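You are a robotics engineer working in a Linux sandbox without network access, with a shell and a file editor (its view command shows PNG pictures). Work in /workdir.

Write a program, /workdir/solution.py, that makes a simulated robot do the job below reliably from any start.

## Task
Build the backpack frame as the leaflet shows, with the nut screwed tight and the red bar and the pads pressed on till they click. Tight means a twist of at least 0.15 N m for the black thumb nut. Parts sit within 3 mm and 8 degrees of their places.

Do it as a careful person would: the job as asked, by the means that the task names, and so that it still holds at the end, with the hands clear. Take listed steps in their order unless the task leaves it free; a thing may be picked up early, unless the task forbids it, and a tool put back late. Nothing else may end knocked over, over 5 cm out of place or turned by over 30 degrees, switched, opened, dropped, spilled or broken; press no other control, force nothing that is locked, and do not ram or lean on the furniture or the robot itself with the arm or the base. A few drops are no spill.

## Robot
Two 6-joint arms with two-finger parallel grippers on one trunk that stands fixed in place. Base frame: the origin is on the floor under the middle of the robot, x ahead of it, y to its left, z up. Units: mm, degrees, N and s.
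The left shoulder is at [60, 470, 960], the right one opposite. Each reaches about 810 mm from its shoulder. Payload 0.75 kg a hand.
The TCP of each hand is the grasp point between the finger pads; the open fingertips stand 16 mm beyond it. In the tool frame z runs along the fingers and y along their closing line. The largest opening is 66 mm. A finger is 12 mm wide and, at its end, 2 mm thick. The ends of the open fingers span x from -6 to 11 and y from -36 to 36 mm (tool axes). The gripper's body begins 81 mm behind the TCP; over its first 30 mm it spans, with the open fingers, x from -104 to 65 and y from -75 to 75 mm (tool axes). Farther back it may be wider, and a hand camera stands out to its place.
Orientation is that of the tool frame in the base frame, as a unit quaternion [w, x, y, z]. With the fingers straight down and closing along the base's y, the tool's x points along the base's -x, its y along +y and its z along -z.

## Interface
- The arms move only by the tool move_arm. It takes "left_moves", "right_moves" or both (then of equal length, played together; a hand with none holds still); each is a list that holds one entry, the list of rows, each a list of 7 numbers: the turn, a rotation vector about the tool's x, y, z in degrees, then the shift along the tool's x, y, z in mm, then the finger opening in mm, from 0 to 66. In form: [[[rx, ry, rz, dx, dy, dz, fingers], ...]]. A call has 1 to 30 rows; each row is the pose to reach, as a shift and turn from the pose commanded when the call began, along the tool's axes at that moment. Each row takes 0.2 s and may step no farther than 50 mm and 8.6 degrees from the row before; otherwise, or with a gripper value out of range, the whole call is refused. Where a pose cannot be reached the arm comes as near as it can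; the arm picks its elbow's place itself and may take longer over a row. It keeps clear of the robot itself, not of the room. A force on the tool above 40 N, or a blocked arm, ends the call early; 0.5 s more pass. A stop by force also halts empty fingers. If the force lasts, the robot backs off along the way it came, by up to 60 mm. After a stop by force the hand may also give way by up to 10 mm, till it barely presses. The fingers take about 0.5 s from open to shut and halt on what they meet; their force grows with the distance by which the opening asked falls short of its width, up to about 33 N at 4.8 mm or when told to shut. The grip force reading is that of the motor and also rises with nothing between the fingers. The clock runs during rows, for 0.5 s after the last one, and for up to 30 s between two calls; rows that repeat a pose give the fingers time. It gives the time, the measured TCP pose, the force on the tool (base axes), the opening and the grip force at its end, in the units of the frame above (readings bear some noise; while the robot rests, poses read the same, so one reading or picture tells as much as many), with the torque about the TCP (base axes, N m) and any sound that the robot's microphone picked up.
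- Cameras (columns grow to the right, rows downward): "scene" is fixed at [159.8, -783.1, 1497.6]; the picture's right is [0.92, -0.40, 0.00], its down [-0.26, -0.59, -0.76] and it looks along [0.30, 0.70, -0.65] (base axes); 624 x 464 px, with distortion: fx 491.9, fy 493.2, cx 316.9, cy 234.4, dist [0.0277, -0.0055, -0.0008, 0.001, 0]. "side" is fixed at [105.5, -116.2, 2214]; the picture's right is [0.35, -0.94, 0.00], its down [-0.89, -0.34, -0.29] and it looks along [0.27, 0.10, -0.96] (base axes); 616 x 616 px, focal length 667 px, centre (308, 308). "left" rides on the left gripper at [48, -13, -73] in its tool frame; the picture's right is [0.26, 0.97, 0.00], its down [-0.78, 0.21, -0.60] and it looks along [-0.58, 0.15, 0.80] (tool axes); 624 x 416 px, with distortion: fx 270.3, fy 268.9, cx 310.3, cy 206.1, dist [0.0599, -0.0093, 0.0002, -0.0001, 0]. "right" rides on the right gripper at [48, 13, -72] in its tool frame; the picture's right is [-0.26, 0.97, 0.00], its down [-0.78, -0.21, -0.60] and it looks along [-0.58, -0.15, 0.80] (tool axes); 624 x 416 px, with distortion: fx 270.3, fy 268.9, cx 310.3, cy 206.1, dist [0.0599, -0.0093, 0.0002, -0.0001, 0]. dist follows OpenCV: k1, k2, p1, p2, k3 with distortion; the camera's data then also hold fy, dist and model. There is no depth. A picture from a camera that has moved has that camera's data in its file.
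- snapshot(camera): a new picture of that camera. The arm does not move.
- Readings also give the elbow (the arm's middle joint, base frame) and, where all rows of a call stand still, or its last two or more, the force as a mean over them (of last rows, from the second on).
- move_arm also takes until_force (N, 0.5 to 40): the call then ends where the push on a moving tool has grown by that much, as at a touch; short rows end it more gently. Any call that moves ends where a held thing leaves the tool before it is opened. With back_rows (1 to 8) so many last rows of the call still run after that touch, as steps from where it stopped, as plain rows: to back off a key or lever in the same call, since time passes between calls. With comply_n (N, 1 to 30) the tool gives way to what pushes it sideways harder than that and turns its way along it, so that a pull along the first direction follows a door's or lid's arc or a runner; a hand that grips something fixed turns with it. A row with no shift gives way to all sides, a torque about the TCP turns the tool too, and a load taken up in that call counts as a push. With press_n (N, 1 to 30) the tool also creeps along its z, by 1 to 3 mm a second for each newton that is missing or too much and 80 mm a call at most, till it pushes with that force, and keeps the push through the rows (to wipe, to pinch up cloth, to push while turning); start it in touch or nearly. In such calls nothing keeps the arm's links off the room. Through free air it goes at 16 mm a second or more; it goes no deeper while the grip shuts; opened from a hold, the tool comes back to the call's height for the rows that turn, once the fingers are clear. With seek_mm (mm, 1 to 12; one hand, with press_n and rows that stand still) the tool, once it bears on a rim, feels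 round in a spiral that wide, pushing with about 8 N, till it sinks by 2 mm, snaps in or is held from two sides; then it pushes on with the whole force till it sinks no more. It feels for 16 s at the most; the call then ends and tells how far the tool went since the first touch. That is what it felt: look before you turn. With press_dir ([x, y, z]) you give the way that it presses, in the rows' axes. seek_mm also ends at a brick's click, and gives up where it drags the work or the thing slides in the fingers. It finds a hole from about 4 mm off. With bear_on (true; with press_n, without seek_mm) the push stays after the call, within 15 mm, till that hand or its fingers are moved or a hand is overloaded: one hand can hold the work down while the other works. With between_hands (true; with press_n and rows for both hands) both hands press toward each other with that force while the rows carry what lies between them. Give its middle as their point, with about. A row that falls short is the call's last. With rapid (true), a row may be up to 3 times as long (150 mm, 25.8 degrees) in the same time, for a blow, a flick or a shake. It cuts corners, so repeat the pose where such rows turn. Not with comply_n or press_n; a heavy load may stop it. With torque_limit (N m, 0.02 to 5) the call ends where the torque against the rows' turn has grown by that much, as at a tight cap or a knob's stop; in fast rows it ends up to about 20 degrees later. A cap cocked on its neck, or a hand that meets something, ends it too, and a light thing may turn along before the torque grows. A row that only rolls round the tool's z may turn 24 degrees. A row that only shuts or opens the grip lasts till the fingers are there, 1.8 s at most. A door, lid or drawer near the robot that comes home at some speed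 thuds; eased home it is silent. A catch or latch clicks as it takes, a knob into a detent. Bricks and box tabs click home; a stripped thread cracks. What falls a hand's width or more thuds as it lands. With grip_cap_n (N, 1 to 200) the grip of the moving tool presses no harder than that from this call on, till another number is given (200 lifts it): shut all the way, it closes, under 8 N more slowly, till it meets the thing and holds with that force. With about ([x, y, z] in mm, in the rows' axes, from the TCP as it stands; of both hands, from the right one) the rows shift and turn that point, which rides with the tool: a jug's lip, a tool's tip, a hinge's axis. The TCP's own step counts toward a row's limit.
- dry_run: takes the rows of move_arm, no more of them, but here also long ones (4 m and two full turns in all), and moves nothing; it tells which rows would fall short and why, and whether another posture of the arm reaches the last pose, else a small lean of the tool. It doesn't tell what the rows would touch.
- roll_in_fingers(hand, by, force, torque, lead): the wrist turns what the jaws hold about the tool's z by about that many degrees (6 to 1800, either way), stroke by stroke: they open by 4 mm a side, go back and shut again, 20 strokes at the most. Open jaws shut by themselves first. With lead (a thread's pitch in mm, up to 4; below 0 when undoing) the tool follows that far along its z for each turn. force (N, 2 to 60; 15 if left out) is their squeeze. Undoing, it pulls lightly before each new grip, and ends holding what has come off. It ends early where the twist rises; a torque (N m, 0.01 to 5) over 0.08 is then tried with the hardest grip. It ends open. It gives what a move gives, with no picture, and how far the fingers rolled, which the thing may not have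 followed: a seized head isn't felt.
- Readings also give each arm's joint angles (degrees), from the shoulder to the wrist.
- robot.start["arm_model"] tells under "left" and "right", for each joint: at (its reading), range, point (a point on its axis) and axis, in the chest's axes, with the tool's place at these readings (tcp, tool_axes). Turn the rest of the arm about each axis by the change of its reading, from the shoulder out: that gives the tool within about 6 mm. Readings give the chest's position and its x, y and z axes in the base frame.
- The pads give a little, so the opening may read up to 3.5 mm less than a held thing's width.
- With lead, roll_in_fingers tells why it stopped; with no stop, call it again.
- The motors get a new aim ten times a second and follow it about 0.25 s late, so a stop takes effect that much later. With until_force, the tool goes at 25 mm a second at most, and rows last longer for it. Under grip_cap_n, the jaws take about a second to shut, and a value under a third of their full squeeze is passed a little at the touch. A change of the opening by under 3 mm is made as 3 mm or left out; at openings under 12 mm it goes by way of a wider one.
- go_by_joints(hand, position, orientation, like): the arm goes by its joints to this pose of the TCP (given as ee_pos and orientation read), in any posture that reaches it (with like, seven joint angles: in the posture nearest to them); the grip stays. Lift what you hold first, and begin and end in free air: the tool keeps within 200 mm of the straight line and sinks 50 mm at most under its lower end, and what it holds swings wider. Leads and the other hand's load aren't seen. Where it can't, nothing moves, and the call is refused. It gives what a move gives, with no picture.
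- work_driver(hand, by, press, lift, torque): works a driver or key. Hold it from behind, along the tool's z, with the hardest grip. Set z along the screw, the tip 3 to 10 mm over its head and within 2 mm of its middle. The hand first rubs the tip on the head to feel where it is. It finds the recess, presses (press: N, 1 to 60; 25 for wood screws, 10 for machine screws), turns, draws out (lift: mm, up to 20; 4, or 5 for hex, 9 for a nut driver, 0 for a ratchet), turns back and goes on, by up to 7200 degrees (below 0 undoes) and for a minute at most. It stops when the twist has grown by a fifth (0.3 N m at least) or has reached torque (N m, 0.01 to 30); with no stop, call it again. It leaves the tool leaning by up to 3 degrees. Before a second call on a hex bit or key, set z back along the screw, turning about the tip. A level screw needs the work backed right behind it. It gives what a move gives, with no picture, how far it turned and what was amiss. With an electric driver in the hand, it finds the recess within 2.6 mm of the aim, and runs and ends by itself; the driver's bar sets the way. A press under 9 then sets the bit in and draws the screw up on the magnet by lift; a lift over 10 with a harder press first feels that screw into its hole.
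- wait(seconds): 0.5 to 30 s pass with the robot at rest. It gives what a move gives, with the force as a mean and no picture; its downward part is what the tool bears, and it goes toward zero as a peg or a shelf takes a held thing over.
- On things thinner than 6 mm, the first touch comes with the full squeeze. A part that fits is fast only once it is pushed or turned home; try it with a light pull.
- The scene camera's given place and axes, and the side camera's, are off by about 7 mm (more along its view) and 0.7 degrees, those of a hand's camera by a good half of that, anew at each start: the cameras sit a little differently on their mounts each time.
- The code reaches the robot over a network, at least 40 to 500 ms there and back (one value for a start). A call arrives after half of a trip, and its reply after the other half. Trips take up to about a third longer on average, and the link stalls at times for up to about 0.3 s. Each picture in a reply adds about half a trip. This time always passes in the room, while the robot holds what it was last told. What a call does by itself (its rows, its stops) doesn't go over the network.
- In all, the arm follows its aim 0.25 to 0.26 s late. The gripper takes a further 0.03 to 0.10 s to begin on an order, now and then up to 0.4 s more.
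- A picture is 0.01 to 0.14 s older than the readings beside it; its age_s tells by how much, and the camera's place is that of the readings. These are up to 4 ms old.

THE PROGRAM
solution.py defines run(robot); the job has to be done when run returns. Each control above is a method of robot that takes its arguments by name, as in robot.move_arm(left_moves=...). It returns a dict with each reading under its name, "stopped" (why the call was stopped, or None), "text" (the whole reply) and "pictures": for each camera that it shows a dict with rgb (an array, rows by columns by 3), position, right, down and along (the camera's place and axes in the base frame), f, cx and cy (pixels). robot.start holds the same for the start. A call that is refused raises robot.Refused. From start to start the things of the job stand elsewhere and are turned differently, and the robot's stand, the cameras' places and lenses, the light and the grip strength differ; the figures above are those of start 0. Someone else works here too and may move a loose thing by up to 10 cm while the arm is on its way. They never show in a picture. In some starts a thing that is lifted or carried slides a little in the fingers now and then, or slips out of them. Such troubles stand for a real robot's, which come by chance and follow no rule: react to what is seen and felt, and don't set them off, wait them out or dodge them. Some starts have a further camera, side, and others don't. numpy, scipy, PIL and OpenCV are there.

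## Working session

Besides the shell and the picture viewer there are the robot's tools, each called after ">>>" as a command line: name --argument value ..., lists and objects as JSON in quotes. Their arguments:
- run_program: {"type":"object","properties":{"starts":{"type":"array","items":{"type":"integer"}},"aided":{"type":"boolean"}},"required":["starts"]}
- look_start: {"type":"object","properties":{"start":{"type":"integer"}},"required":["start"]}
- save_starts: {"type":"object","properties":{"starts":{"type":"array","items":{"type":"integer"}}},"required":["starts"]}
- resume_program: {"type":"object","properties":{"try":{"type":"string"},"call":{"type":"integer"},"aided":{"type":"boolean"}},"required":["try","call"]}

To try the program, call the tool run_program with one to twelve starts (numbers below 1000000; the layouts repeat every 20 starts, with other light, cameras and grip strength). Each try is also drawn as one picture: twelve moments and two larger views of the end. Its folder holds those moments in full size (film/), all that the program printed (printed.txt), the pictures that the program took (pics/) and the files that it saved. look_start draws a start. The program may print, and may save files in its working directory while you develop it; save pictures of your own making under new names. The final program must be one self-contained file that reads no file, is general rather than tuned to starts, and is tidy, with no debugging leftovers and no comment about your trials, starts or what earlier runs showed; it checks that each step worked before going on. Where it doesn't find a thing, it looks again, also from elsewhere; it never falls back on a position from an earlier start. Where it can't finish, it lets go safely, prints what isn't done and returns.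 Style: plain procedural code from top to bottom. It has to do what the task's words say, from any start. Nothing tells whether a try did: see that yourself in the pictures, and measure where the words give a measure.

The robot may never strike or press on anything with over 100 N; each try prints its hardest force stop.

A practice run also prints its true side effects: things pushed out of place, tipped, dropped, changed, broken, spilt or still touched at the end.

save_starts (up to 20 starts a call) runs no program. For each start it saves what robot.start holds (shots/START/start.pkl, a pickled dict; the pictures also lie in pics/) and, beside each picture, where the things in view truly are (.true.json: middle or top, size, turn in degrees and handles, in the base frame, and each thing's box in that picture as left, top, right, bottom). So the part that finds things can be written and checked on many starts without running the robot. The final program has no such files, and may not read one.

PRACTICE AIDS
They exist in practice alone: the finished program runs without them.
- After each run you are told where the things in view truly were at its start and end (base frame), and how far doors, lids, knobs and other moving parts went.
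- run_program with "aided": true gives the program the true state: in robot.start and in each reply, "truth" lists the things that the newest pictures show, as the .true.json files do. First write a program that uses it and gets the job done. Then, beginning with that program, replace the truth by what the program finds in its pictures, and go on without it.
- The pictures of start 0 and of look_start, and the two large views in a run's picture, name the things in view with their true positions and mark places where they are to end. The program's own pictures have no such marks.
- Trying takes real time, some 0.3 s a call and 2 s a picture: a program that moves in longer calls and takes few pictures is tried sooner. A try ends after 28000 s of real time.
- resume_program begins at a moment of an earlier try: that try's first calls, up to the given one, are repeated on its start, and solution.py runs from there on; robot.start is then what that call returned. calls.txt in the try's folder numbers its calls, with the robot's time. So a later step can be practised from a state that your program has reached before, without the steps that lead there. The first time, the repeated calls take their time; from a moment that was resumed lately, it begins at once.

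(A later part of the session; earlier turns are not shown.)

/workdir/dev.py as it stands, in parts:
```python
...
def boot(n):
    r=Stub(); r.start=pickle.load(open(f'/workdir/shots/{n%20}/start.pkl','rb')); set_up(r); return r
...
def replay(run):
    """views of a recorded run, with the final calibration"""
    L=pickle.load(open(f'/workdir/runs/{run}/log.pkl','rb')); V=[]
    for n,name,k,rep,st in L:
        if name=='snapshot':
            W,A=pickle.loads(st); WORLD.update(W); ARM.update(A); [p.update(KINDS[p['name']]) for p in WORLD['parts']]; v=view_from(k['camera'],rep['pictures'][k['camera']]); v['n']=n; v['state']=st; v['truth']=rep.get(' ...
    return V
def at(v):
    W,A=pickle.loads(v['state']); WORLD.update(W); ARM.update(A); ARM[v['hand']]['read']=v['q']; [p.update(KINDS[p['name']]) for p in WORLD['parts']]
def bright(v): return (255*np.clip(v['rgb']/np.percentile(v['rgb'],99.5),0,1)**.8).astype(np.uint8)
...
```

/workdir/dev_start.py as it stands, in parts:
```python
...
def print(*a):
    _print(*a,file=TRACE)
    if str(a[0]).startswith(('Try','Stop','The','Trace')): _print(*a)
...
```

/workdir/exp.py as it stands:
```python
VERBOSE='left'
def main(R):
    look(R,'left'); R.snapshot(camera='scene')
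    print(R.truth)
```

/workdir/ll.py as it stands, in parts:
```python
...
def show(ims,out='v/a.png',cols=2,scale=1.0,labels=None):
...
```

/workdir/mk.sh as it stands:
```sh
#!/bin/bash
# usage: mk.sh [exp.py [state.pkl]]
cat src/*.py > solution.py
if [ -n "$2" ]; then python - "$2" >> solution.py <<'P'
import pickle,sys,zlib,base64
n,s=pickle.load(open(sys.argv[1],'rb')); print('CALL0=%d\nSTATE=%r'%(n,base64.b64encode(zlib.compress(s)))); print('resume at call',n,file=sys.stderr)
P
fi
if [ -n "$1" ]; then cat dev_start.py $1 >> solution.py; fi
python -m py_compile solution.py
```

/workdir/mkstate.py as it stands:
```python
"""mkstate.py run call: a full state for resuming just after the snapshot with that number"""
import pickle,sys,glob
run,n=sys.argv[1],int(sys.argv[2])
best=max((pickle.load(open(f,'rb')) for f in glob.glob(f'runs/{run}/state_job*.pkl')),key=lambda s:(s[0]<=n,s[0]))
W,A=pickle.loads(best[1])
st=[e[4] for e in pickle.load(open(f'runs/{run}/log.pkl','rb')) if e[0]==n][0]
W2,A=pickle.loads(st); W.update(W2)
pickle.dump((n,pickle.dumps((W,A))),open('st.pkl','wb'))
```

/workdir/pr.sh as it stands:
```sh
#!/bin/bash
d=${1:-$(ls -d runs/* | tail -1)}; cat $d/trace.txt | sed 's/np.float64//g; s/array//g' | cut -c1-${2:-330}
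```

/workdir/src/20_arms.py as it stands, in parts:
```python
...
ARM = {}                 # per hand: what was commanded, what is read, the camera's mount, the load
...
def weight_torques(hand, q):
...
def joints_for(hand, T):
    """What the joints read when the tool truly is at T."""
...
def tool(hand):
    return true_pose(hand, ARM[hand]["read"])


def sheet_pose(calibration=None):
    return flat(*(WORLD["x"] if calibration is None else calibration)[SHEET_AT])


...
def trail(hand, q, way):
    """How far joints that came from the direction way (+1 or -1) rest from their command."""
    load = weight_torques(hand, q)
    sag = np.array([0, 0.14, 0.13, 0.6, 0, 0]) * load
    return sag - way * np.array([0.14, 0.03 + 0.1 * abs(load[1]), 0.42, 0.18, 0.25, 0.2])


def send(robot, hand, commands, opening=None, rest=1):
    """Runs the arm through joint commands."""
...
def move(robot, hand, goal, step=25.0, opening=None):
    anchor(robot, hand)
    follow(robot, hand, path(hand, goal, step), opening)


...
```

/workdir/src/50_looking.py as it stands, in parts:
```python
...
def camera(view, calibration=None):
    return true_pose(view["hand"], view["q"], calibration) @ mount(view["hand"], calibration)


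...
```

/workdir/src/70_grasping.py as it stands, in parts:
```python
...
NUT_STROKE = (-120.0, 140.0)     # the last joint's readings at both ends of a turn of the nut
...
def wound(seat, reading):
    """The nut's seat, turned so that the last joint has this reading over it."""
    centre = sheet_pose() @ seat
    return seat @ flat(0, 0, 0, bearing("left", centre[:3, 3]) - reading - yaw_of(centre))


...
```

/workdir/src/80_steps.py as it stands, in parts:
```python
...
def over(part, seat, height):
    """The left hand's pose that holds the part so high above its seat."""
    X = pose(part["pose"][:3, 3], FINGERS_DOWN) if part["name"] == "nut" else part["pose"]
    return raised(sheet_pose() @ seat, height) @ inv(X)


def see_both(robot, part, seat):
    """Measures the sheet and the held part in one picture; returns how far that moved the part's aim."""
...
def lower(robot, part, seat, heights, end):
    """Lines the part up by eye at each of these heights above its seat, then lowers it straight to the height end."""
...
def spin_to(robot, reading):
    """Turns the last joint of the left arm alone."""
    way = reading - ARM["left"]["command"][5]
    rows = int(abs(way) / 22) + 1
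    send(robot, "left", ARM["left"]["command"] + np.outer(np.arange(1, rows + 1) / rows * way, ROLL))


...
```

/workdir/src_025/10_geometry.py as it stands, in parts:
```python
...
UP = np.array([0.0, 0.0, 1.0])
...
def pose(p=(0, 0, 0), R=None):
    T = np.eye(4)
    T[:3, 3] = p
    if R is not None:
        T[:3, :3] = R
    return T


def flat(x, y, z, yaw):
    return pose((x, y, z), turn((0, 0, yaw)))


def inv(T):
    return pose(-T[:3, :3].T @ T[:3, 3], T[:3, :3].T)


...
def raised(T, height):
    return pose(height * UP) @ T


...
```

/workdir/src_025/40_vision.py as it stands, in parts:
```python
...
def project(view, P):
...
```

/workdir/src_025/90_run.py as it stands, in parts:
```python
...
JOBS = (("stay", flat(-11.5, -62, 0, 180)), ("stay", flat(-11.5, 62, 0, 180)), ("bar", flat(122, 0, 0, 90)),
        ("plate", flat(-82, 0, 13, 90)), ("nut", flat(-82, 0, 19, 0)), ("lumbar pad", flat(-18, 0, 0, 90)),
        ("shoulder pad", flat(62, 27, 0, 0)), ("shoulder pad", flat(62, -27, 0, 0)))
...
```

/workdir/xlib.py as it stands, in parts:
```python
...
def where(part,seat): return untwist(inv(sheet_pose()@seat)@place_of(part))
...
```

```bash
cd /workdir && cat > t1.py <<'P'
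exec(open('dev.py').read())
boot(23); V=replay('028_start23')
ims=[];lab=[]
for v in V:
    if 229<=v['n']<=262:
        at(v); nut=[t for t in v['truth'] if 'nut' in t['name']]
        print(v['n'],nut)
        T=inv(camera(v))@sheet_pose()@flat(-82,0,25,0)
        c=np.clip(project(v,T[:3,3]).astype(int),0,(623,415)); r=70
        im=np.pad(bright(v),((r,r),(r,r),(0,0)))[c[1]:c[1]+2*r,c[0]:c[0]+2*r]
        ims.append(im); lab.append(v['n'])
ll.show(ims,cols=3,scale=3,labels=lab)
P
python t1.py | cut -c1-250; for r in runs/02[0-7]_*; do ./pr.sh $r 200 2>/dev/null| sed -n '/==== nut/,/==== lumbar/p' | grep "lowered" | head -3; done
```

```text
229 [{'name': 'black thumb nut', 'centre': [489.0, 106.0, 795.0], 'size': [26.0, 24.0, 12.0], 'yaw': -17.0, 'tilt': 0, 'foot_top_z': [789.0, 801.0]}]
238 [{'name': 'black thumb nut', 'centre': [489.0, 106.0, 780.0], 'size': [26.0, 24.0, 12.0], 'yaw': -125.0, 'tilt': 0, 'foot_top_z': [774.0, 786.0]}]
252 [{'name': 'black thumb nut', 'centre': [486.0, 101.0, 773.0], 'size': [26.0, 24.0, 12.0], 'yaw': -26.0, 'tilt': 30, 'foot_top_z': [762.0, 785.0]}]
256 [{'name': 'black thumb nut', 'centre': [486.0, 101.0, 773.0], 'size': [26.0, 24.0, 12.0], 'yaw': -26.0, 'tilt': 30, 'foot_top_z': [762.0, 785.0]}]
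258 [{'name': 'black thumb nut', 'centre': [486.0, 101.0, 773.0], 'size': [26.0, 24.0, 12.0], 'yaw': -26.0, 'tilt': 30, 'foot_top_z': [762.0, 785.0]}]
260 [{'name': 'black thumb nut', 'centre': [486.0, 101.0, 773.0], 'size': [26.0, 24.0, 12.0], 'yaw': -26.0, 'tilt': 30, 'foot_top_z': [762.0, 785.0]}]
262 [{'name': 'black thumb nut', 'centre': [486.0, 101.0, 773.0], 'size': [26.0, 24.0, 12.0], 'yaw': -26.0, 'tilt': 30, 'foot_top_z': [762.0, 785.0]}]
   232 lowered [ 0.6  0.1  7.5 -0.6  0.6 -0.0] F [-1.0  0.7  7.1] q5 -121
   234 lowered [ 0.9 -0.7  7.8  0.0  1.3  0.1] F [ 0.4 -0.1  6.7] q5 -113
   231 lowered [-0.5  0.6  7.7 -0.3 -0.1 -0.2] F [ 2.5 -1.0  8.6] q5 -121
   217 lowered [ 1.1  0.7  7.7 -0.2  2.3 -0.0] F [-12.2   8.6   5.4] q5 -122
```

View /workdir/v/a.png

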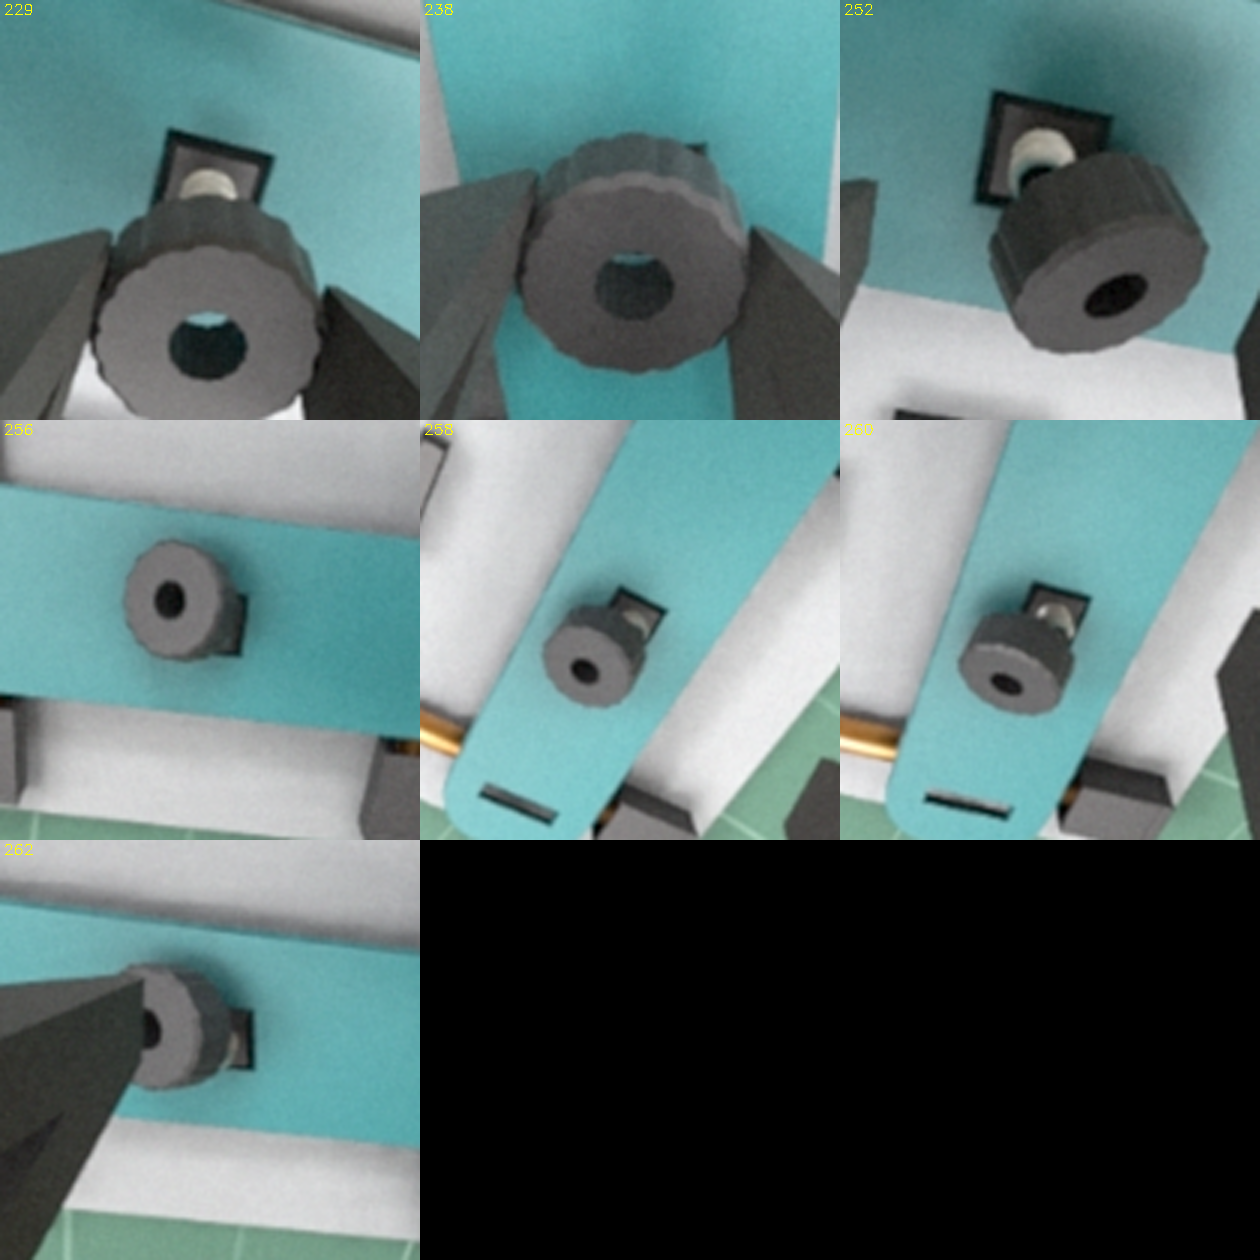

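```bash
cd /workdir && cat > e1.py <<'P'
VERBOSE='left'
UNTIL=5
_st=screw_nut
def main(R):
    part=ARM['left']['holds']; seat=JOBS[4][1]
    spin_to(R, NUT_STROKE[0])
    lower(R, part, wound(seat, NUT_STROKE[0]), (12,), 6)
    see_both(R,part,wound(seat, NUT_STROKE[0]))
P
python mkstate.py 028_start23 229 && ./mk.sh e1.py st.pkl; sed -n 228,246p runs/028_start23/calls.txt | cut -c1-200
```

```text
228 443.9 s move_arm
229 444.1 s snapshot
230 447.8 s move_arm
231 449.9 s move_arm
232 452.0 s move_arm
233 454.1 s move_arm
234 456.2 s move_arm
235 458.3 s move_arm
236 460.4 s move_arm
237 462.5 s move_arm
238 462.7 s snapshot
239 465.2 s move_arm
240 467.4 s move_arm
241 469.4 s move_arm
242 471.6 s move_arm
243 473.6 s move_arm
244 475.1 s move_arm
245 476.6 s move_arm
246 483.3 s move_armresume at call 229
```

>>> resume_program --try "028_start23" --call 229 --aided true

```text
start 23: the program ran to its end; ended at 469 s after 13 calls; force stops 0; side effects: frame nut is still touched; picture: runs/032_start23/film.png
truly, at the start (base frame, mm): frame stay middle [594.0, -354.0, 761.0], turned 97.0 degrees; frame stay middle [601.0, -413.0, 761.0], turned 97.0 degrees; teal hip plate middle [598.0, 373.0, 758.0], turned -89.0 degrees; red top bar middle [605.0, 288.0, 756.0], turned -89.0 degrees; black thumb nut middle [496.0, 251.0, 754.0], turned 126.0 degrees; shoulder pad middle [466.0, 373.0, 757.0], turned -89.0 degrees; shoulder pad middle [403.0, 372.0, 757.0], turned -89.0 degrees; lumbar pad middle [420.0, 277.0, 759.0], turned 1.0 degrees; pad board middle [539.0, 327.0, 748.0], turned -89.0 degrees; backpack frame sheet middle [520.0, 30.0, 755.0], turned -90.0 degrees
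truly, at the end (base frame, mm): frame stay middle [405.0, 159.0, 749.0], turned 98.0 degrees; frame stay middle [426.0, 36.0, 749.0], turned 98.0 degrees; teal hip plate middle [488.0, 107.0, 759.0], turned -172.0 degrees; red top bar middle [286.0, 79.0, 752.0], turned -172.0 degrees; black thumb nut middle [488.0, 107.0, 775.0], turned -123.0 degrees; shoulder pad middle [466.0, 373.0, 757.0], turned -89.0 degrees; shoulder pad middle [403.0, 372.0, 757.0], turned -89.0 degrees; lumbar pad middle [420.0, 277.0, 759.0], turned 1.0 degrees; backpack frame sheet middle [407.0, 96.0, 755.0], turned -172.0 degrees; pad board middle [539.0, 327.0, 748.0], turned -89.0 degrees; stay board middle [598.0, -385.0, 750.0], turned -83.0 degrees; leaflet middle [788.0, -50.0, 873.0], turned -99.0 degrees; teal cord lock barrel middle [660.0, -695.0, 764.0], turned -90.0 degrees
```

```bash
cd /workdir && ./pr.sh runs/032_start23 220; ls runs | tail -5; cat runs/032_start23/printed.txt | head
```

```text
      . 230 move_arm w 24.1 gf 27.4 tcp [-78.1   1.1  64.4] q5 -120 F [-10.2   9.2   0.4] tq [-0.08, -0.16, -0.01]
      . 231 move_arm w 24.1 gf 27.8 tcp [-82.0  -2.4  48.0] q5 -121 F [ 0.9 -0.9  3.3] tq [0.14, 0.13, -0.01]
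      . 232 move_arm w 24.1 gf 27.8 tcp [-82.1  -2.5  50.6] q5 -121 F [ 1.6 -0.7  3.1] tq [0.19, 0.16, 0.01]
   233 sheet True 128 0.96 [ 1.1 -0.8 -0.0 -0.1 -0.0  0.2] -> [ 413.4   91.2  743.3 -172.1] [408, 95, 755]/-172/0
   233 held True 30 0.77 [-0.3 -0.2  0.4  0.4 -0.9  0.0] X [ 2.5 -0.3 18.1] [-1.7  0.7] w 24.1 | [489, 107, 781]/-125/1
      off [-0.7 -0.7 13.5 -0.6  2.0 -0.1]
      . 234 move_arm w 24.1 gf 28.2 tcp [-81.5  -2.9  48.3] q5 -121 F [ 2.4 -0.7  2.9] tq [0.2, 0.09, 0.02]
      . 235 move_arm w 24.1 gf 27.7 tcp [-80.6  -3.5  47.0] q5 -121 F [-2.9  3.2  2.5] tq [0.13, 0.16, 0.05]
      . 236 move_arm w 24.5 gf 27.7 tcp [-81.7  -2.7  46.3] q5 -121 F [-1.9  1.5  2.8] tq [0.22, 0.14, 0.02]
      . 237 move_arm w 24.5 gf 28.3 tcp [-84.5  -2.7  50.1] q5 -121 F [ 1.6 -1.2  2.3] tq [0.19, 0.1, -0.01]
      . 238 move_arm w 24.5 gf 27.9 tcp [-81.2  -2.5  48.2] q5 -121 F [-1.3  0.9  2.4] tq [0.15, 0.14, -0.01]
      . 239 move_arm w 24.5 gf 27.8 tcp [-81.7  -3.3  47.9] q5 -121 F [-3.8  3.0  2.4] tq [0.18, 0.1, 0.0]
      . 240 move_arm w 24.5 gf 27.6 tcp [-82.6  -2.9  49.4] q5 -121 F [-2.5  2.6  2.3] tq [0.19, 0.1, -0.02]
      . 241 move_arm w 24.5 gf 28.3 tcp [-82.2  -2.7  44.9] q5 -121 F [-2.9  3.4  5.6] tq [0.22, 0.28, 0.02]
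   241 lowered [ 0.0  0.4  7.8 -0.4  1.7 -0.0] F [-2.9  3.4  5.6] q5 -121
   242 sheet True 121 0.94 [ 0.5 -0.7 -0.0 -0.1 -0.1 -0.0] -> [ 413.0   91.6  743.3 -172.1] [407, 96, 755]/-172/0
   242 held True 34 0.90 [-0.2  0.1 -0.2  0.2  0.3  0.0] X [ 2.7 -0.2 18.3] [-2.0  0.5] w 24.5 | [488, 107, 775]/-123/0
      off [-0.5  0.0  7.6 -0.2  2.0  0.2]
028_start30
028_start32
028_start34
028_start36
032_start23
```

```bash
cd /workdir && cat > e1.py <<'P'
UNTIL=5
def main(R):
    np.set_printoptions(precision=2)
    part=ARM['left']['holds']; seat=wound(JOBS[4][1], NUT_STROKE[0])
    spin_to(R, NUT_STROKE[0])
    hand='left'; arm=ARM[hand]; goal=over(part,seat,20); onward=-UP
    move(R,hand,raised(goal,7),8)
    q, back0 = joints_for(hand, goal), joints_for(hand, pose(-7 * onward) @ goal)
    way = np.where(q >= back0, 1.0, -1.0)
    print('q',q,'d',q-back0, 'load',weight_torques(hand,q))
    for name,extra,n,pre in (('std',1,4,2),('slow',1,8,2),('far',2.5,5,2)):
        back = back0 - way * np.array([0.2, 0.2, 0.3, 0.4, 0.4, 0.4])*extra
        behind = trail(hand, q, way)
        for stroke in range(8):
            send(R, hand, [back - trail(hand, q, -way)] * pre + list(np.linspace(back, q, n) - behind))
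            print(name,stroke,'behind',behind,'read-q',arm['read']-q,'xyz',(tool(hand)-goal)[:3,3])
            if stroke in (2,5): behind += (arm["read"] - q)
P
./mk.sh e1.py st.pkl
```

```text
resume at call 229
```

>>> resume_program --try "028_start23" --call 229 --aided true

```text
start 23: the program ran to its end; ended at 507 s after 26 calls; force stops 0; side effects: frame nut is still touched; frame nut does not stay where it was left; picture: runs/033_start23/film.png
truly, at the start (base frame, mm): frame stay middle [594.0, -354.0, 761.0], turned 97.0 degrees; frame stay middle [601.0, -413.0, 761.0], turned 97.0 degrees; teal hip plate middle [598.0, 373.0, 758.0], turned -89.0 degrees; red top bar middle [605.0, 288.0, 756.0], turned -89.0 degrees; black thumb nut middle [496.0, 251.0, 754.0], turned 126.0 degrees; shoulder pad middle [466.0, 373.0, 757.0], turned -89.0 degrees; shoulder pad middle [403.0, 372.0, 757.0], turned -89.0 degrees; lumbar pad middle [420.0, 277.0, 759.0], turned 1.0 degrees; pad board middle [539.0, 327.0, 748.0], turned -89.0 degrees; backpack frame sheet middle [520.0, 30.0, 755.0], turned -90.0 degrees
truly, at the end (base frame, mm): frame stay middle [412.0, 158.0, 749.0], turned 98.0 degrees; frame stay middle [428.0, 35.0, 749.0], turned 97.0 degrees; teal hip plate middle [490.0, 107.0, 759.0], turned -172.0 degrees; red top bar middle [288.0, 78.0, 752.0], turned -172.0 degrees; black thumb nut middle [490.0, 106.0, 788.0], turned -125.0 degrees; shoulder pad middle [466.0, 373.0, 757.0], turned -89.0 degrees; shoulder pad middle [403.0, 372.0, 757.0], turned -89.0 degrees; lumbar pad middle [420.0, 277.0, 759.0], turned 1.0 degrees; backpack frame sheet middle [409.0, 95.0, 755.0], turned -172.0 degrees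; pad board middle [539.0, 327.0, 748.0], turned -89.0 degrees; stay board middle [598.0, -385.0, 750.0], turned -83.0 degrees; leaflet middle [788.0, -50.0, 873.0], turned -99.0 degrees; teal cord lock barrel middle [660.0, -695.0, 764.0], turned -90.0 degrees
```

```bash
cd /workdir && ./pr.sh "" 220
```

```text
q [ -41.27   66.26   39.46    3.88   75.87 -120.92] d [-0.00  0.55  0.31 -0.00 -0.86  0.00] load [-0.00  9.41  3.64 -0.08 -0.04 -0.00]
std 0 behind [ 0.14  0.35  0.05  0.13  0.25 -0.20] read-q [ 0.01 -0.23  0.84  0.03 -0.34 -0.01] xyz [-1.63  1.63 -1.93]
std 1 behind [ 0.14  0.35  0.05  0.13  0.25 -0.20] read-q [-0.13 -0.26  0.86  0.22 -0.60 -0.04] xyz [-1.44  0.56 -1.76]
std 2 behind [ 0.14  0.35  0.05  0.13  0.25 -0.20] read-q [-0.02 -0.15  0.54 -0.03 -0.46 -0.11] xyz [-0.70  0.15 -1.18]
std 3 behind [ 0.12  0.19  0.59  0.10 -0.21 -0.31] read-q [-0.00  0.36 -0.04 -0.02  0.40  0.19] xyz [-1.76  1.40 -3.37]
std 4 behind [ 0.12  0.19  0.59  0.10 -0.21 -0.31] read-q [ 0.01  0.15 -0.21  0.23  0.17 -0.02] xyz [ 0.55  0.64 -0.46]
std 5 behind [ 0.12  0.19  0.59  0.10 -0.21 -0.31] read-q [ 0.03  0.25  0.01 -0.04  0.35  0.06] xyz [-1.45  1.40 -2.55]
std 6 behind [ 0.14  0.44  0.61  0.06  0.14 -0.24] read-q [-0.08  0.00  0.13 -0.07 -0.43  0.10] xyz [ 0.02 -1.34 -0.65]
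std 7 behind [ 0.14  0.44  0.61  0.06  0.14 -0.24] read-q [-0.07 -0.14 -0.13  0.22 -0.42 -0.12] xyz [ 1.91 -1.61  2.02]
slow 0 behind [ 0.14  0.35  0.05  0.13  0.25 -0.20] read-q [-0.09  0.24  0.06  0.07  0.30  0.07] xyz [-1.97  0.81 -2.68]
slow 1 behind [ 0.14  0.35  0.05  0.13  0.25 -0.20] read-q [-0.23  0.05  0.12  0.21 -0.16 -0.27] xyz [-1.15 -1.05 -1.16]
slow 2 behind [ 0.14  0.35  0.05  0.13  0.25 -0.20] read-q [ 0.02 -0.06  0.47 -0.13 -0.37  0.22] xyz [-0.79  0.44 -1.77]
slow 3 behind [ 0.16  0.28  0.53  0.01 -0.12  0.02] read-q [-0.12  0.18 -0.21  0.26  0.38 -0.15] xyz [-0.78  0.32 -0.70]
slow 4 behind [ 0.16  0.28  0.53  0.01 -0.12  0.02] read-q [-0.08  0.23 -0.37  0.24  0.36 -0.10] xyz [-0.07  0.13 -0.48]
slow 5 behind [ 0.16  0.28  0.53  0.01 -0.12  0.02] read-q [-0.13 -0.08  0.24  0.47 -0.07 -0.24] xyz [-0.38  0.66 -0.42]
slow 6 behind [ 0.03  0.21  0.76  0.47 -0.18 -0.22] read-q [ 0.04 -0.15  0.15 -0.56 -0.36  0.27] xyz [-0.22 -1.69  0.77]
slow 7 behind [ 0.03  0.21  0.76  0.47 -0.18 -0.22] read-q [ 0.01  0.17 -0.04 -0.35  0.06  0.19] xyz [-1.08 -0.50 -1.54]
far 0 behind [ 0.14  0.35  0.05  0.13  0.25 -0.20] read-q [-0.10 -0.02  0.15 -0.02 -0.10  0.24] xyz [-0.92 -0.57 -0.60]
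far 1 behind [ 0.14  0.35  0.05  0.13  0.25 -0.20] read-q [ 0.08 -0.05  0.39  0.01 -0.20  0.08] xyz [-0.31  1.34 -1.51]
far 2 behind [ 0.14  0.35  0.05  0.13  0.25 -0.20] read-q [ 0.05  0.11 -0.21 -0.12  0.26 -0.13] xyz [-0.11  0.21 -0.08]
far 3 behind [ 0.19  0.46 -0.15  0.01  0.51 -0.33] read-q [-0.14 -0.04  0.29 -0.03 -0.33  0.19] xyz [-1.11 -1.06 -1.09]
far 4 behind [ 0.19  0.46 -0.15  0.01  0.51 -0.33] read-q [ 0.03 -0.31  0.64  0.05 -0.66  0.17] xyz [ 0.31  0.37 -0.17]
far 5 behind [ 0.19  0.46 -0.15  0.01  0.51 -0.33] read-q [-0.17 -0.33  0.81  0.31 -0.72  0.06] xyz [-0.84 -0.12 -0.85]
far 6 behind [ 0.02  0.13  0.66  0.32 -0.21 -0.28] read-q [-0.02  0.25  0.07 -0.20  0.10 -0.04] xyz [-1.61  0.21 -2.80]
far 7 behind [ 0.02  0.13  0.66  0.32 -0.21 -0.28] read-q [ 0.03  0.15 -0.23 -0.12  0.24 -0.16] xyz [-0.21  0.01 -0.38]
```

```bash
cd /workdir && grep -l "slipped out" runs/*/trace.txt runs/*/printed.txt 2>/dev/null; grep -h -o "'stopped[^]]*\|\[.*left the.*\]" runs/*/trace.txt | sort | uniq -c | sort -rn | head; ls runs | wc -l; for r in runs/02[2-8]_*; do echo -n "$r: "; grep -c checkpoint $r/trace.txt 2>/dev/null | tr '\n' ' '; grep -h "Trying again" $r/trace.txt 2>/dev/null | cut -c14-60 | tr '\n' ';'; echo; done
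```

```text
runs/025_start20/trace.txt
runs/025_start23/trace.txt
runs/025_start29/trace.txt
runs/028_start29/trace.txt
runs/025_start20/printed.txt
runs/025_start23/printed.txt
runs/025_start29/printed.txt
runs/028_start29/printed.txt
      1 ['stopped in row 8 (right hand): the held thing left the tool; the commanded pose is now the measured one']
      1 ['stopped in row 6 (right hand): the held thing left the tool; the commanded pose is now the measured one']
      1 ['stopped in row 5 (right hand): the held thing left the tool; the commanded pose is now the measured one']
      1 ['stopped in row 3 (right hand): the held thing left the tool; the commanded pose is now the measured one']
      1 ['stopped in row 20 (right hand): the held thing left the tool; the commanded pose is now the measured one']
60
runs/022_start0: 
runs/023_start14: 
runs/023_start18: 
runs/023_start4: 
runs/024_start1: 
runs/024_start11: 
runs/024_start13: 
runs/024_start17: 
runs/024_start18: 
runs/024_start4: 
runs/024_start6: 
runs/024_start7: 
runs/025_start20: 1  the stay slipped out of the fingers; the stay is not where it was; the stay is not where it was; the stay is not where it was; the stay is not where it was;
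runs/025_start22: 0 
runs/025_start23: 1  the stay slipped out of the fingers; the stay slipped out of the fingers;
runs/025_start25: 9 
runs/025_start28: 9  the sheet is not where it was; the sheet is not where it was; the shoulder pad is not where it was;
runs/025_start29: 2  the stay slipped out of the fingers; the sheet does not show; the sheet does not show; the sheet does not show; the sheet does not show; the sheet does not show; the sheet does not show; the sheet does not show;
runs/025_start30: 1 
runs/025_start32: 0 
runs/025_start34: 0 
runs/025_start35: 9 
runs/025_start36: 0 
runs/025_start39: 9  the shoulder pad did not click;
runs/026_start28: 0 
runs/027_start28: 0 
runs/028_start20: 9  the stay lies farther along than it seemed; the stay missed its loop; the shoulder pad did not click;
runs/028_start22: 9 
runs/028_start23: 5  the bar is not where it was; the nut is not on its seat;
runs/028_start29: 9  the stay slipped out of the fingers; the sheet is not where it was;
runs/028_start30: 9 
runs/028_start32: 9  the stay lies farther along than it seemed; the stay lies farther along than it seemed;
runs/028_start34: 0 
runs/028_start36: 9  the stay is not home in its pocket; the plate did not drop over its key;
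```

```bash
cd /workdir && ./pr.sh runs/028_start20 200 | grep -B14 -A3 "missed its loop" | head -40; ./pr.sh runs/028_start20 200 | grep -B16 -A2 "did not click"
```

```text
==== stay
checkpoint job1 84 t 203.3
  slide [520.5  32.4 -90.4] [ 500.5   42.4 -110.4] 5
   88 sheet True 337 0.98 [ 0.4 -0.1  0.1  0.0  0.1 -0.0] -> [520.4  31.9 743.3 -90.4] [521, 33, 755]/-90/0
   92 grip miss [ 1.5  1.3  0.3] open 32 lean 0 w 19.1 q5 51
   97 sheet True 319 0.99 [-0.5 -0.3 -0.1 -0.0  0.0  0.2] -> [ 501.2   43.0  743.3 -109.7] [501, 44, 755]/-110/0
   101 again stay 110 0.92 [ 1.1  0.0  1.0  0.0  0.0  0.4] 1.5 [ 559.8 -440.4  758.2]/-24.0/0.5 | [447, 76, 749]/161/90 [560, -440, 761]/66/90
   103 again stay 95 1.00 [ 0.3 -0.6  0.8 -0.0  0.5  0.1] 1.1 [ 559.9 -441.0  759.0]/-23.8/1.0 | [447, 76, 749]/161/90 [560, -440, 761]/66/90
   109 grip miss [ 1.4  0.7  0.4] open 30 lean 20 w 8.2 q5 70
   113 held True 38 1.00 [-1.7  1.9 -9.3  0.0  4.4  0.7] X [-80.9   1.8  60.9] [-24.5   0.0] w 8.2 | 
   119 sheet True 339 0.98 [-0.2  0.2  0.2  0.0 -0.0  0.1] -> [ 501.4   43.4  743.3 -109.7] [501, 44, 755]/-110/0
   119 stay 41 0.93 [ 0.9 -2.1 -1.0 -0.0  0.2 -0.9] [ 45.2  65.6   7.1] [ 295.1   61.1   10.3] F [-5.2 -2.8  3.3]
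   122 sheet True 309 0.99 [-17.4  -0.6   0.1   0.0  -0.0   1.2] -> [ 506.7   60.0  743.4 -108.5] [506, 60, 755]/-108/0
   122 stay 38 0.92 [ 0.3  0.1 -1.0  0.0 -0.3  0.0] [ 14.9  64.2   4.6] [ 264.8   59.3    5.1] F [-7.1 -3.8  4.0]
Trying again: the stay missed its loop
   129 held True 43 1.00 [-1.2 -0.2  1.0 -0.0  0.0 -0.0] X [-80.4  -0.1  61.4] [-24.4   0.0] w 8.2 | 
   133 sheet True 346 0.99 [ 0.1 -0.1 -0.0  0.1 -0.0 -0.0] -> [ 506.5   60.0  743.4 -108.5] [506, 61, 755]/-108/0
   133 stay 39 0.95 [-0.3 -0.0  0.1 -0.0 -0.2  0.1] [ 43.7  62.2   9.9] [ 293.7   63.3   10.5] F [-2.7 -0.8  2.1]
==== shoulder pad
checkpoint job6 414 t 914.2
  slide [ 452.1   73.6 -137.8] [ 442.1   73.6 -147.8] 4
   417 sheet True 243 0.94 [-0.1 -0.2  0.1  0.0  0.0 -0.2] -> [ 451.9   73.7  743.3 -138.0] [452, 74, 755]/-138/0
   423 grip miss [ 0.4  0.2  0.4] open 32 lean 0 w 19.1 q5 105
   428 sheet True 231 0.95 [-0.1 -0.5 -0.2 -0.1  0.0 -0.2] -> [ 442.3   73.5  743.3 -147.4] [442, 74, 755]/-147/0
   431 again shoulder pad 72 0.93 [ 0.7 -0.1  0.8 -0.2 -0.5 -0.1] 1.1 [ 459.4  383.5  748.6]/86.4/2.2 | [460, 384, 757]/-94/0 [374, 395, 756]/106/20
   435 grip miss [ 0.3 -0.5  0.3] open 48 lean 0 w 31.0 q5 80
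   437 held True 70 0.96 [ 0.0 -0.0 -0.3  0.0 -0.3  0.4] X [  3.7   0.0  21.5] [-0.8  0.0] w 31.0 | [460, 383, 798]/-94/0 [374, 395, 756]/106/20
   439 sheet True 117 0.97 [-0.0 -0.5 -0.1 -0.0  0.1  0.0] -> [ 442.2   73.8  743.3 -147.3] [442, 74, 755]/-147/0
   439 held True 72 0.99 [-0.0  0.1 -0.1 -0.3 -0.2 -0.2] X [ 3.7 -0.1 21.6] [-1.0 -0.3] w 31.0 | [403, 18, 796]/32/1 [374, 395, 756]/106/20
      off [ 1.3 -0.5 44.3 -0.6 -0.1 -0.2]
   443 sheet True 94 0.94 [-0.1  0.3  0.2 -0.0  0.0 -0.0] -> [ 442.3   73.6  743.3 -147.3] [442, 74, 755]/-147/0
   443 held True 66 0.91 [-0.3 -0.0 -0.1  0.7  2.4 -0.4] X [ 3.4 -0.0 21.7] [ 1.3  0.4] w 31.0 | [405, 19, 763]/33/1 [374, 395, 756]/106/20
      off [-0.3 -0.0 10.9  0.8  2.3 -0.3]
   452 lowered [-0.6  1.8  9.2  0.5  0.2  0.2] F [-1.2  0.7 14.4] q5 -86
Trying again: the shoulder pad did not click
   456 held True 72 1.00 [ 0.0  0.1  0.2 -0.5 -0.9  0.3] X [ 3.4 -0.1 21.4] [ 0.5 -0.1] w 31.0 | [407, 16, 799]/33/0 [374, 395, 756]/106/20
   458 sheet True 122 0.97 [-0.4 -0.1 -0.2  0.0  0.1 -0.2] -> [ 442.5   73.8  743.2 -147.5] [442, 75, 755]/-147/0
```

```bash
cd /workdir && ./pr.sh runs/028_start36 200 | grep -B14 -A12 "not home" | head -40; ./pr.sh runs/028_start36 200 | grep -B12 -A5 "did not drop"
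```

```text
   63 held True 35 1.00 [-0.5 -0.2  1.0  0.0  0.1 -0.3] X [-86.1  -0.2  50.8] [-19.6  -0.0] w 8.4 | 
   67 sheet True 340 0.98 [-0.2  0.3 -0.1 -0.0 -0.0  0.1] -> [464.0  30.6 743.1 -89.5] [470, 30, 755]/-90/0
   67 stay 35 0.88 [-0.1 -0.6 -0.7 -0.0  0.0  0.2] [ 44.3 -62.5   8.8] [294.3 -61.5  10.1] F [-2.8 -1.2  2.8]
   72 sheet True 337 0.98 [-0.2  0.0  0.1  0.0 -0.0 -0.0] -> [464.0  30.9 743.1 -89.5] [470, 30, 755]/-90/0
   72 stay 33 0.81 [-0.5  0.2 -0.4  0.0 -0.4  0.1] [ -3.8 -61.7   4.2] [246.2 -61.3   5.5] F [-5.8 -2.5  1.3]
   74 sheet True 340 0.99 [ 0.0  0.0  0.1 -0.0 -0.0 -0.0] -> [464.1  30.9 743.1 -89.5] [470, 30, 755]/-90/0
   74 stay 48 0.89 [-0.1 -0.2 -0.9 -0.0 -0.2  0.1] [-52.1 -63.1   4.9] [197.9 -62.4   6.0] F [-6.0 -3.7  2.5]
   76 sheet True 336 0.97 [ 0.0  0.0  0.0 -0.0 -0.0 -0.0] -> [464.1  30.9 743.1 -89.5] [470, 30, 755]/-90/0
   76 stay 62 0.85 [ 0.2 -0.1 -0.5 -0.0  0.2 -0.0] [-99.2 -62.5   3.5] [150.8 -62.2   6.4] F [-5.9 -3.8  1.8]
   78 sheet True 344 0.97 [-10.4   1.9  -0.0   0.0   0.0  -1.1] -> [465.8  41.1 743.1 -90.6] [472, 40, 755]/-91/0
   78 stay 65 0.87 [-0.4 -0.2 -0.7 -0.0  0.4 -0.4] [-129.4  -62.8    4.0] [120.6 -61.1   6.5] F [-5.5 -6.0  1.7]
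   78 release [ -4.4 -61.9   0.2]/-179.6/0.7
   82 sheet True 258 0.95 [-0.6 -1.1  0.2 -0.1  0.1 -0.0] -> [464.9  41.5 743.0 -90.7] [472, 40, 755]/-91/0
   82 again stay 70 1.00 [ 2.5  0.9 -1.7  0.0  0.3 -0.0] 3.2 [ 403.2   48.6  741.6]/89.7/0.9 | [410, 48, 749]/179/90 [504, -430, 761]/83/90
Trying again: the stay is not home in its pocket
   86 again stay 83 1.00 [-0.2 -1.0 -2.0 -0.0  0.4 -0.1] 2.2 [ 404.1   48.4  739.7]/89.6/1.3 | [410, 48, 749]/179/90 [504, -430, 761]/83/90
   88 again stay 90 1.00 [-0.4  1.1  1.1  0.0  0.1  0.5] 1.6 [ 403.1   48.1  740.7]/90.1/1.4 | [410, 48, 749]/179/90 [504, -430, 761]/83/90
   97 grip miss [ 0.4  0.5  0.3] open 30 lean 20 w 8.4 q5 -60
   99 sheet True 333 0.96 [-2.2  2.2  0.1 -0.0 -0.0 -0.7] -> [467.1  43.7 743.1 -91.4] [474, 43, 755]/-92/0
   99 stay 55 0.83 [-0.1 -0.6 -0.7 -0.0  0.1 -0.3] [-137.2  -61.4    3.2] [112.8 -60.7   5.9] F [-1.9 -4.0  2.8]
   99 release [-12.1 -61.0  -0.5]/-179.8/0.6
   104 sheet True 270 0.95 [-0.2  0.2  0.0  0.0 -0.0  0.0] -> [467.3  44.0 743.1 -91.4] [474, 43, 755]/-92/0
   104 again stay 71 1.00 [ 0.7  0.2 -1.9  0.0  0.1  0.1] 2.0 [ 406.2   58.0  740.8]/88.8/0.7 | [412, 57, 749]/179/90 [504, -430, 761]/83/90
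==== stay
checkpoint job1 104 t 211.6
  slide [467.3  44.0 -91.4] [467.3  34.0 -96.4] 3
   108 sheet True 324 0.96 [ 0.2  0.2 -0.0  0.0  0.0  0.0] -> [467.4  43.6 743.1 -91.4] [474, 43, 755]/-92/0
   204 grip miss [ 0.6  1.8  0.3] open 64 lean 0 w 46.9 q5 -13
   206 held True 171 0.97 [-0.7 -0.0  0.4  0.9 -0.1 -0.2] X [ 3.9 -0.0 10.6] [ 0.1 -0.9] w 46.9 | [531, 352, 798]/-90/1
   209 sheet True 93 0.77 [-1.0  0.9  0.1  0.0  0.0  0.1] -> [ 410.9   45.6  743.3 -150.1] [417, 46, 755]/-151/0
   209 held True 167 0.94 [ 0.3 -0.0 -0.2  0.2 -0.0 -0.0] X [ 3.7 -0.0 10.8] [ 0.1 -1.1] w 46.9 | [488, 85, 792]/-151/0
      off [ 0.6 -0.9 33.8  0.2  0.0 -0.4]
   212 sheet True 94 0.78 [-0.2  0.1 -0.3  0.0  0.0  0.2] -> [ 411.0   45.6  743.3 -149.9] [417, 46, 755]/-151/0
   212 held True 167 0.94 [-0.0  0.0  0.1 -0.2  0.0  0.0] X [ 3.7 -0.0 10.7] [ 0.1 -0.9] w 46.9 | [489, 86, 777]/-150/0
      off [ 0.3  0.3 18.3 -0.1  0.2  0.0]
   221 sheet True 99 0.75 [-0.1  0.8  1.3  0.1  0.0  0.0] -> [ 411.4   45.0  743.4 -149.9] [417, 46, 755]/-151/0
   221 held True 173 0.97 [-0.1  0.0  0.0  0.1  0.0  0.0] X [ 3.8 -0.0 10.6] [ 0.1 -1.0] w 46.9 | [488, 87, 765]/-150/0
      off [-0.3 -0.1  7.1  0.2  0.0 -0.0]
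   230 lowered [ 2.1  1.1  4.6  0.1 -0.5  0.1] F [-0.2 -0.7  8.8] q5 20
Trying again: the plate did not drop over its key
   232 held True 166 0.94 [ 0.0 -0.0 -0.1  0.0 -0.1 -0.0] X [ 3.7 -0.0 10.7] [ 0.1 -1.0] w 46.9 | [490, 84, 799]/-150/1
   234 sheet True 87 0.74 [-0.1 -1.0 -0.4 -0.0 -0.0  0.1] -> [ 411.1   45.8  743.4 -149.8] [416, 46, 755]/-150/0
   234 held True 166 0.94 [ 0.0 -0.0  0.0 -0.0  0.0  0.0] X [ 3.7 -0.0 10.7] [ 0.1 -1.0] w 46.9 | [489, 87, 789]/-150/0
      off [-0.2  0.8 29.9  0.3  0.0 -0.2]
   237 sheet True 95 0.78 [ 0.2 -0.4 -0.3 -0.0 -0.0  0.2] -> [ 410.8   46.0  743.3 -149.7] [416, 46, 755]/-150/0
```

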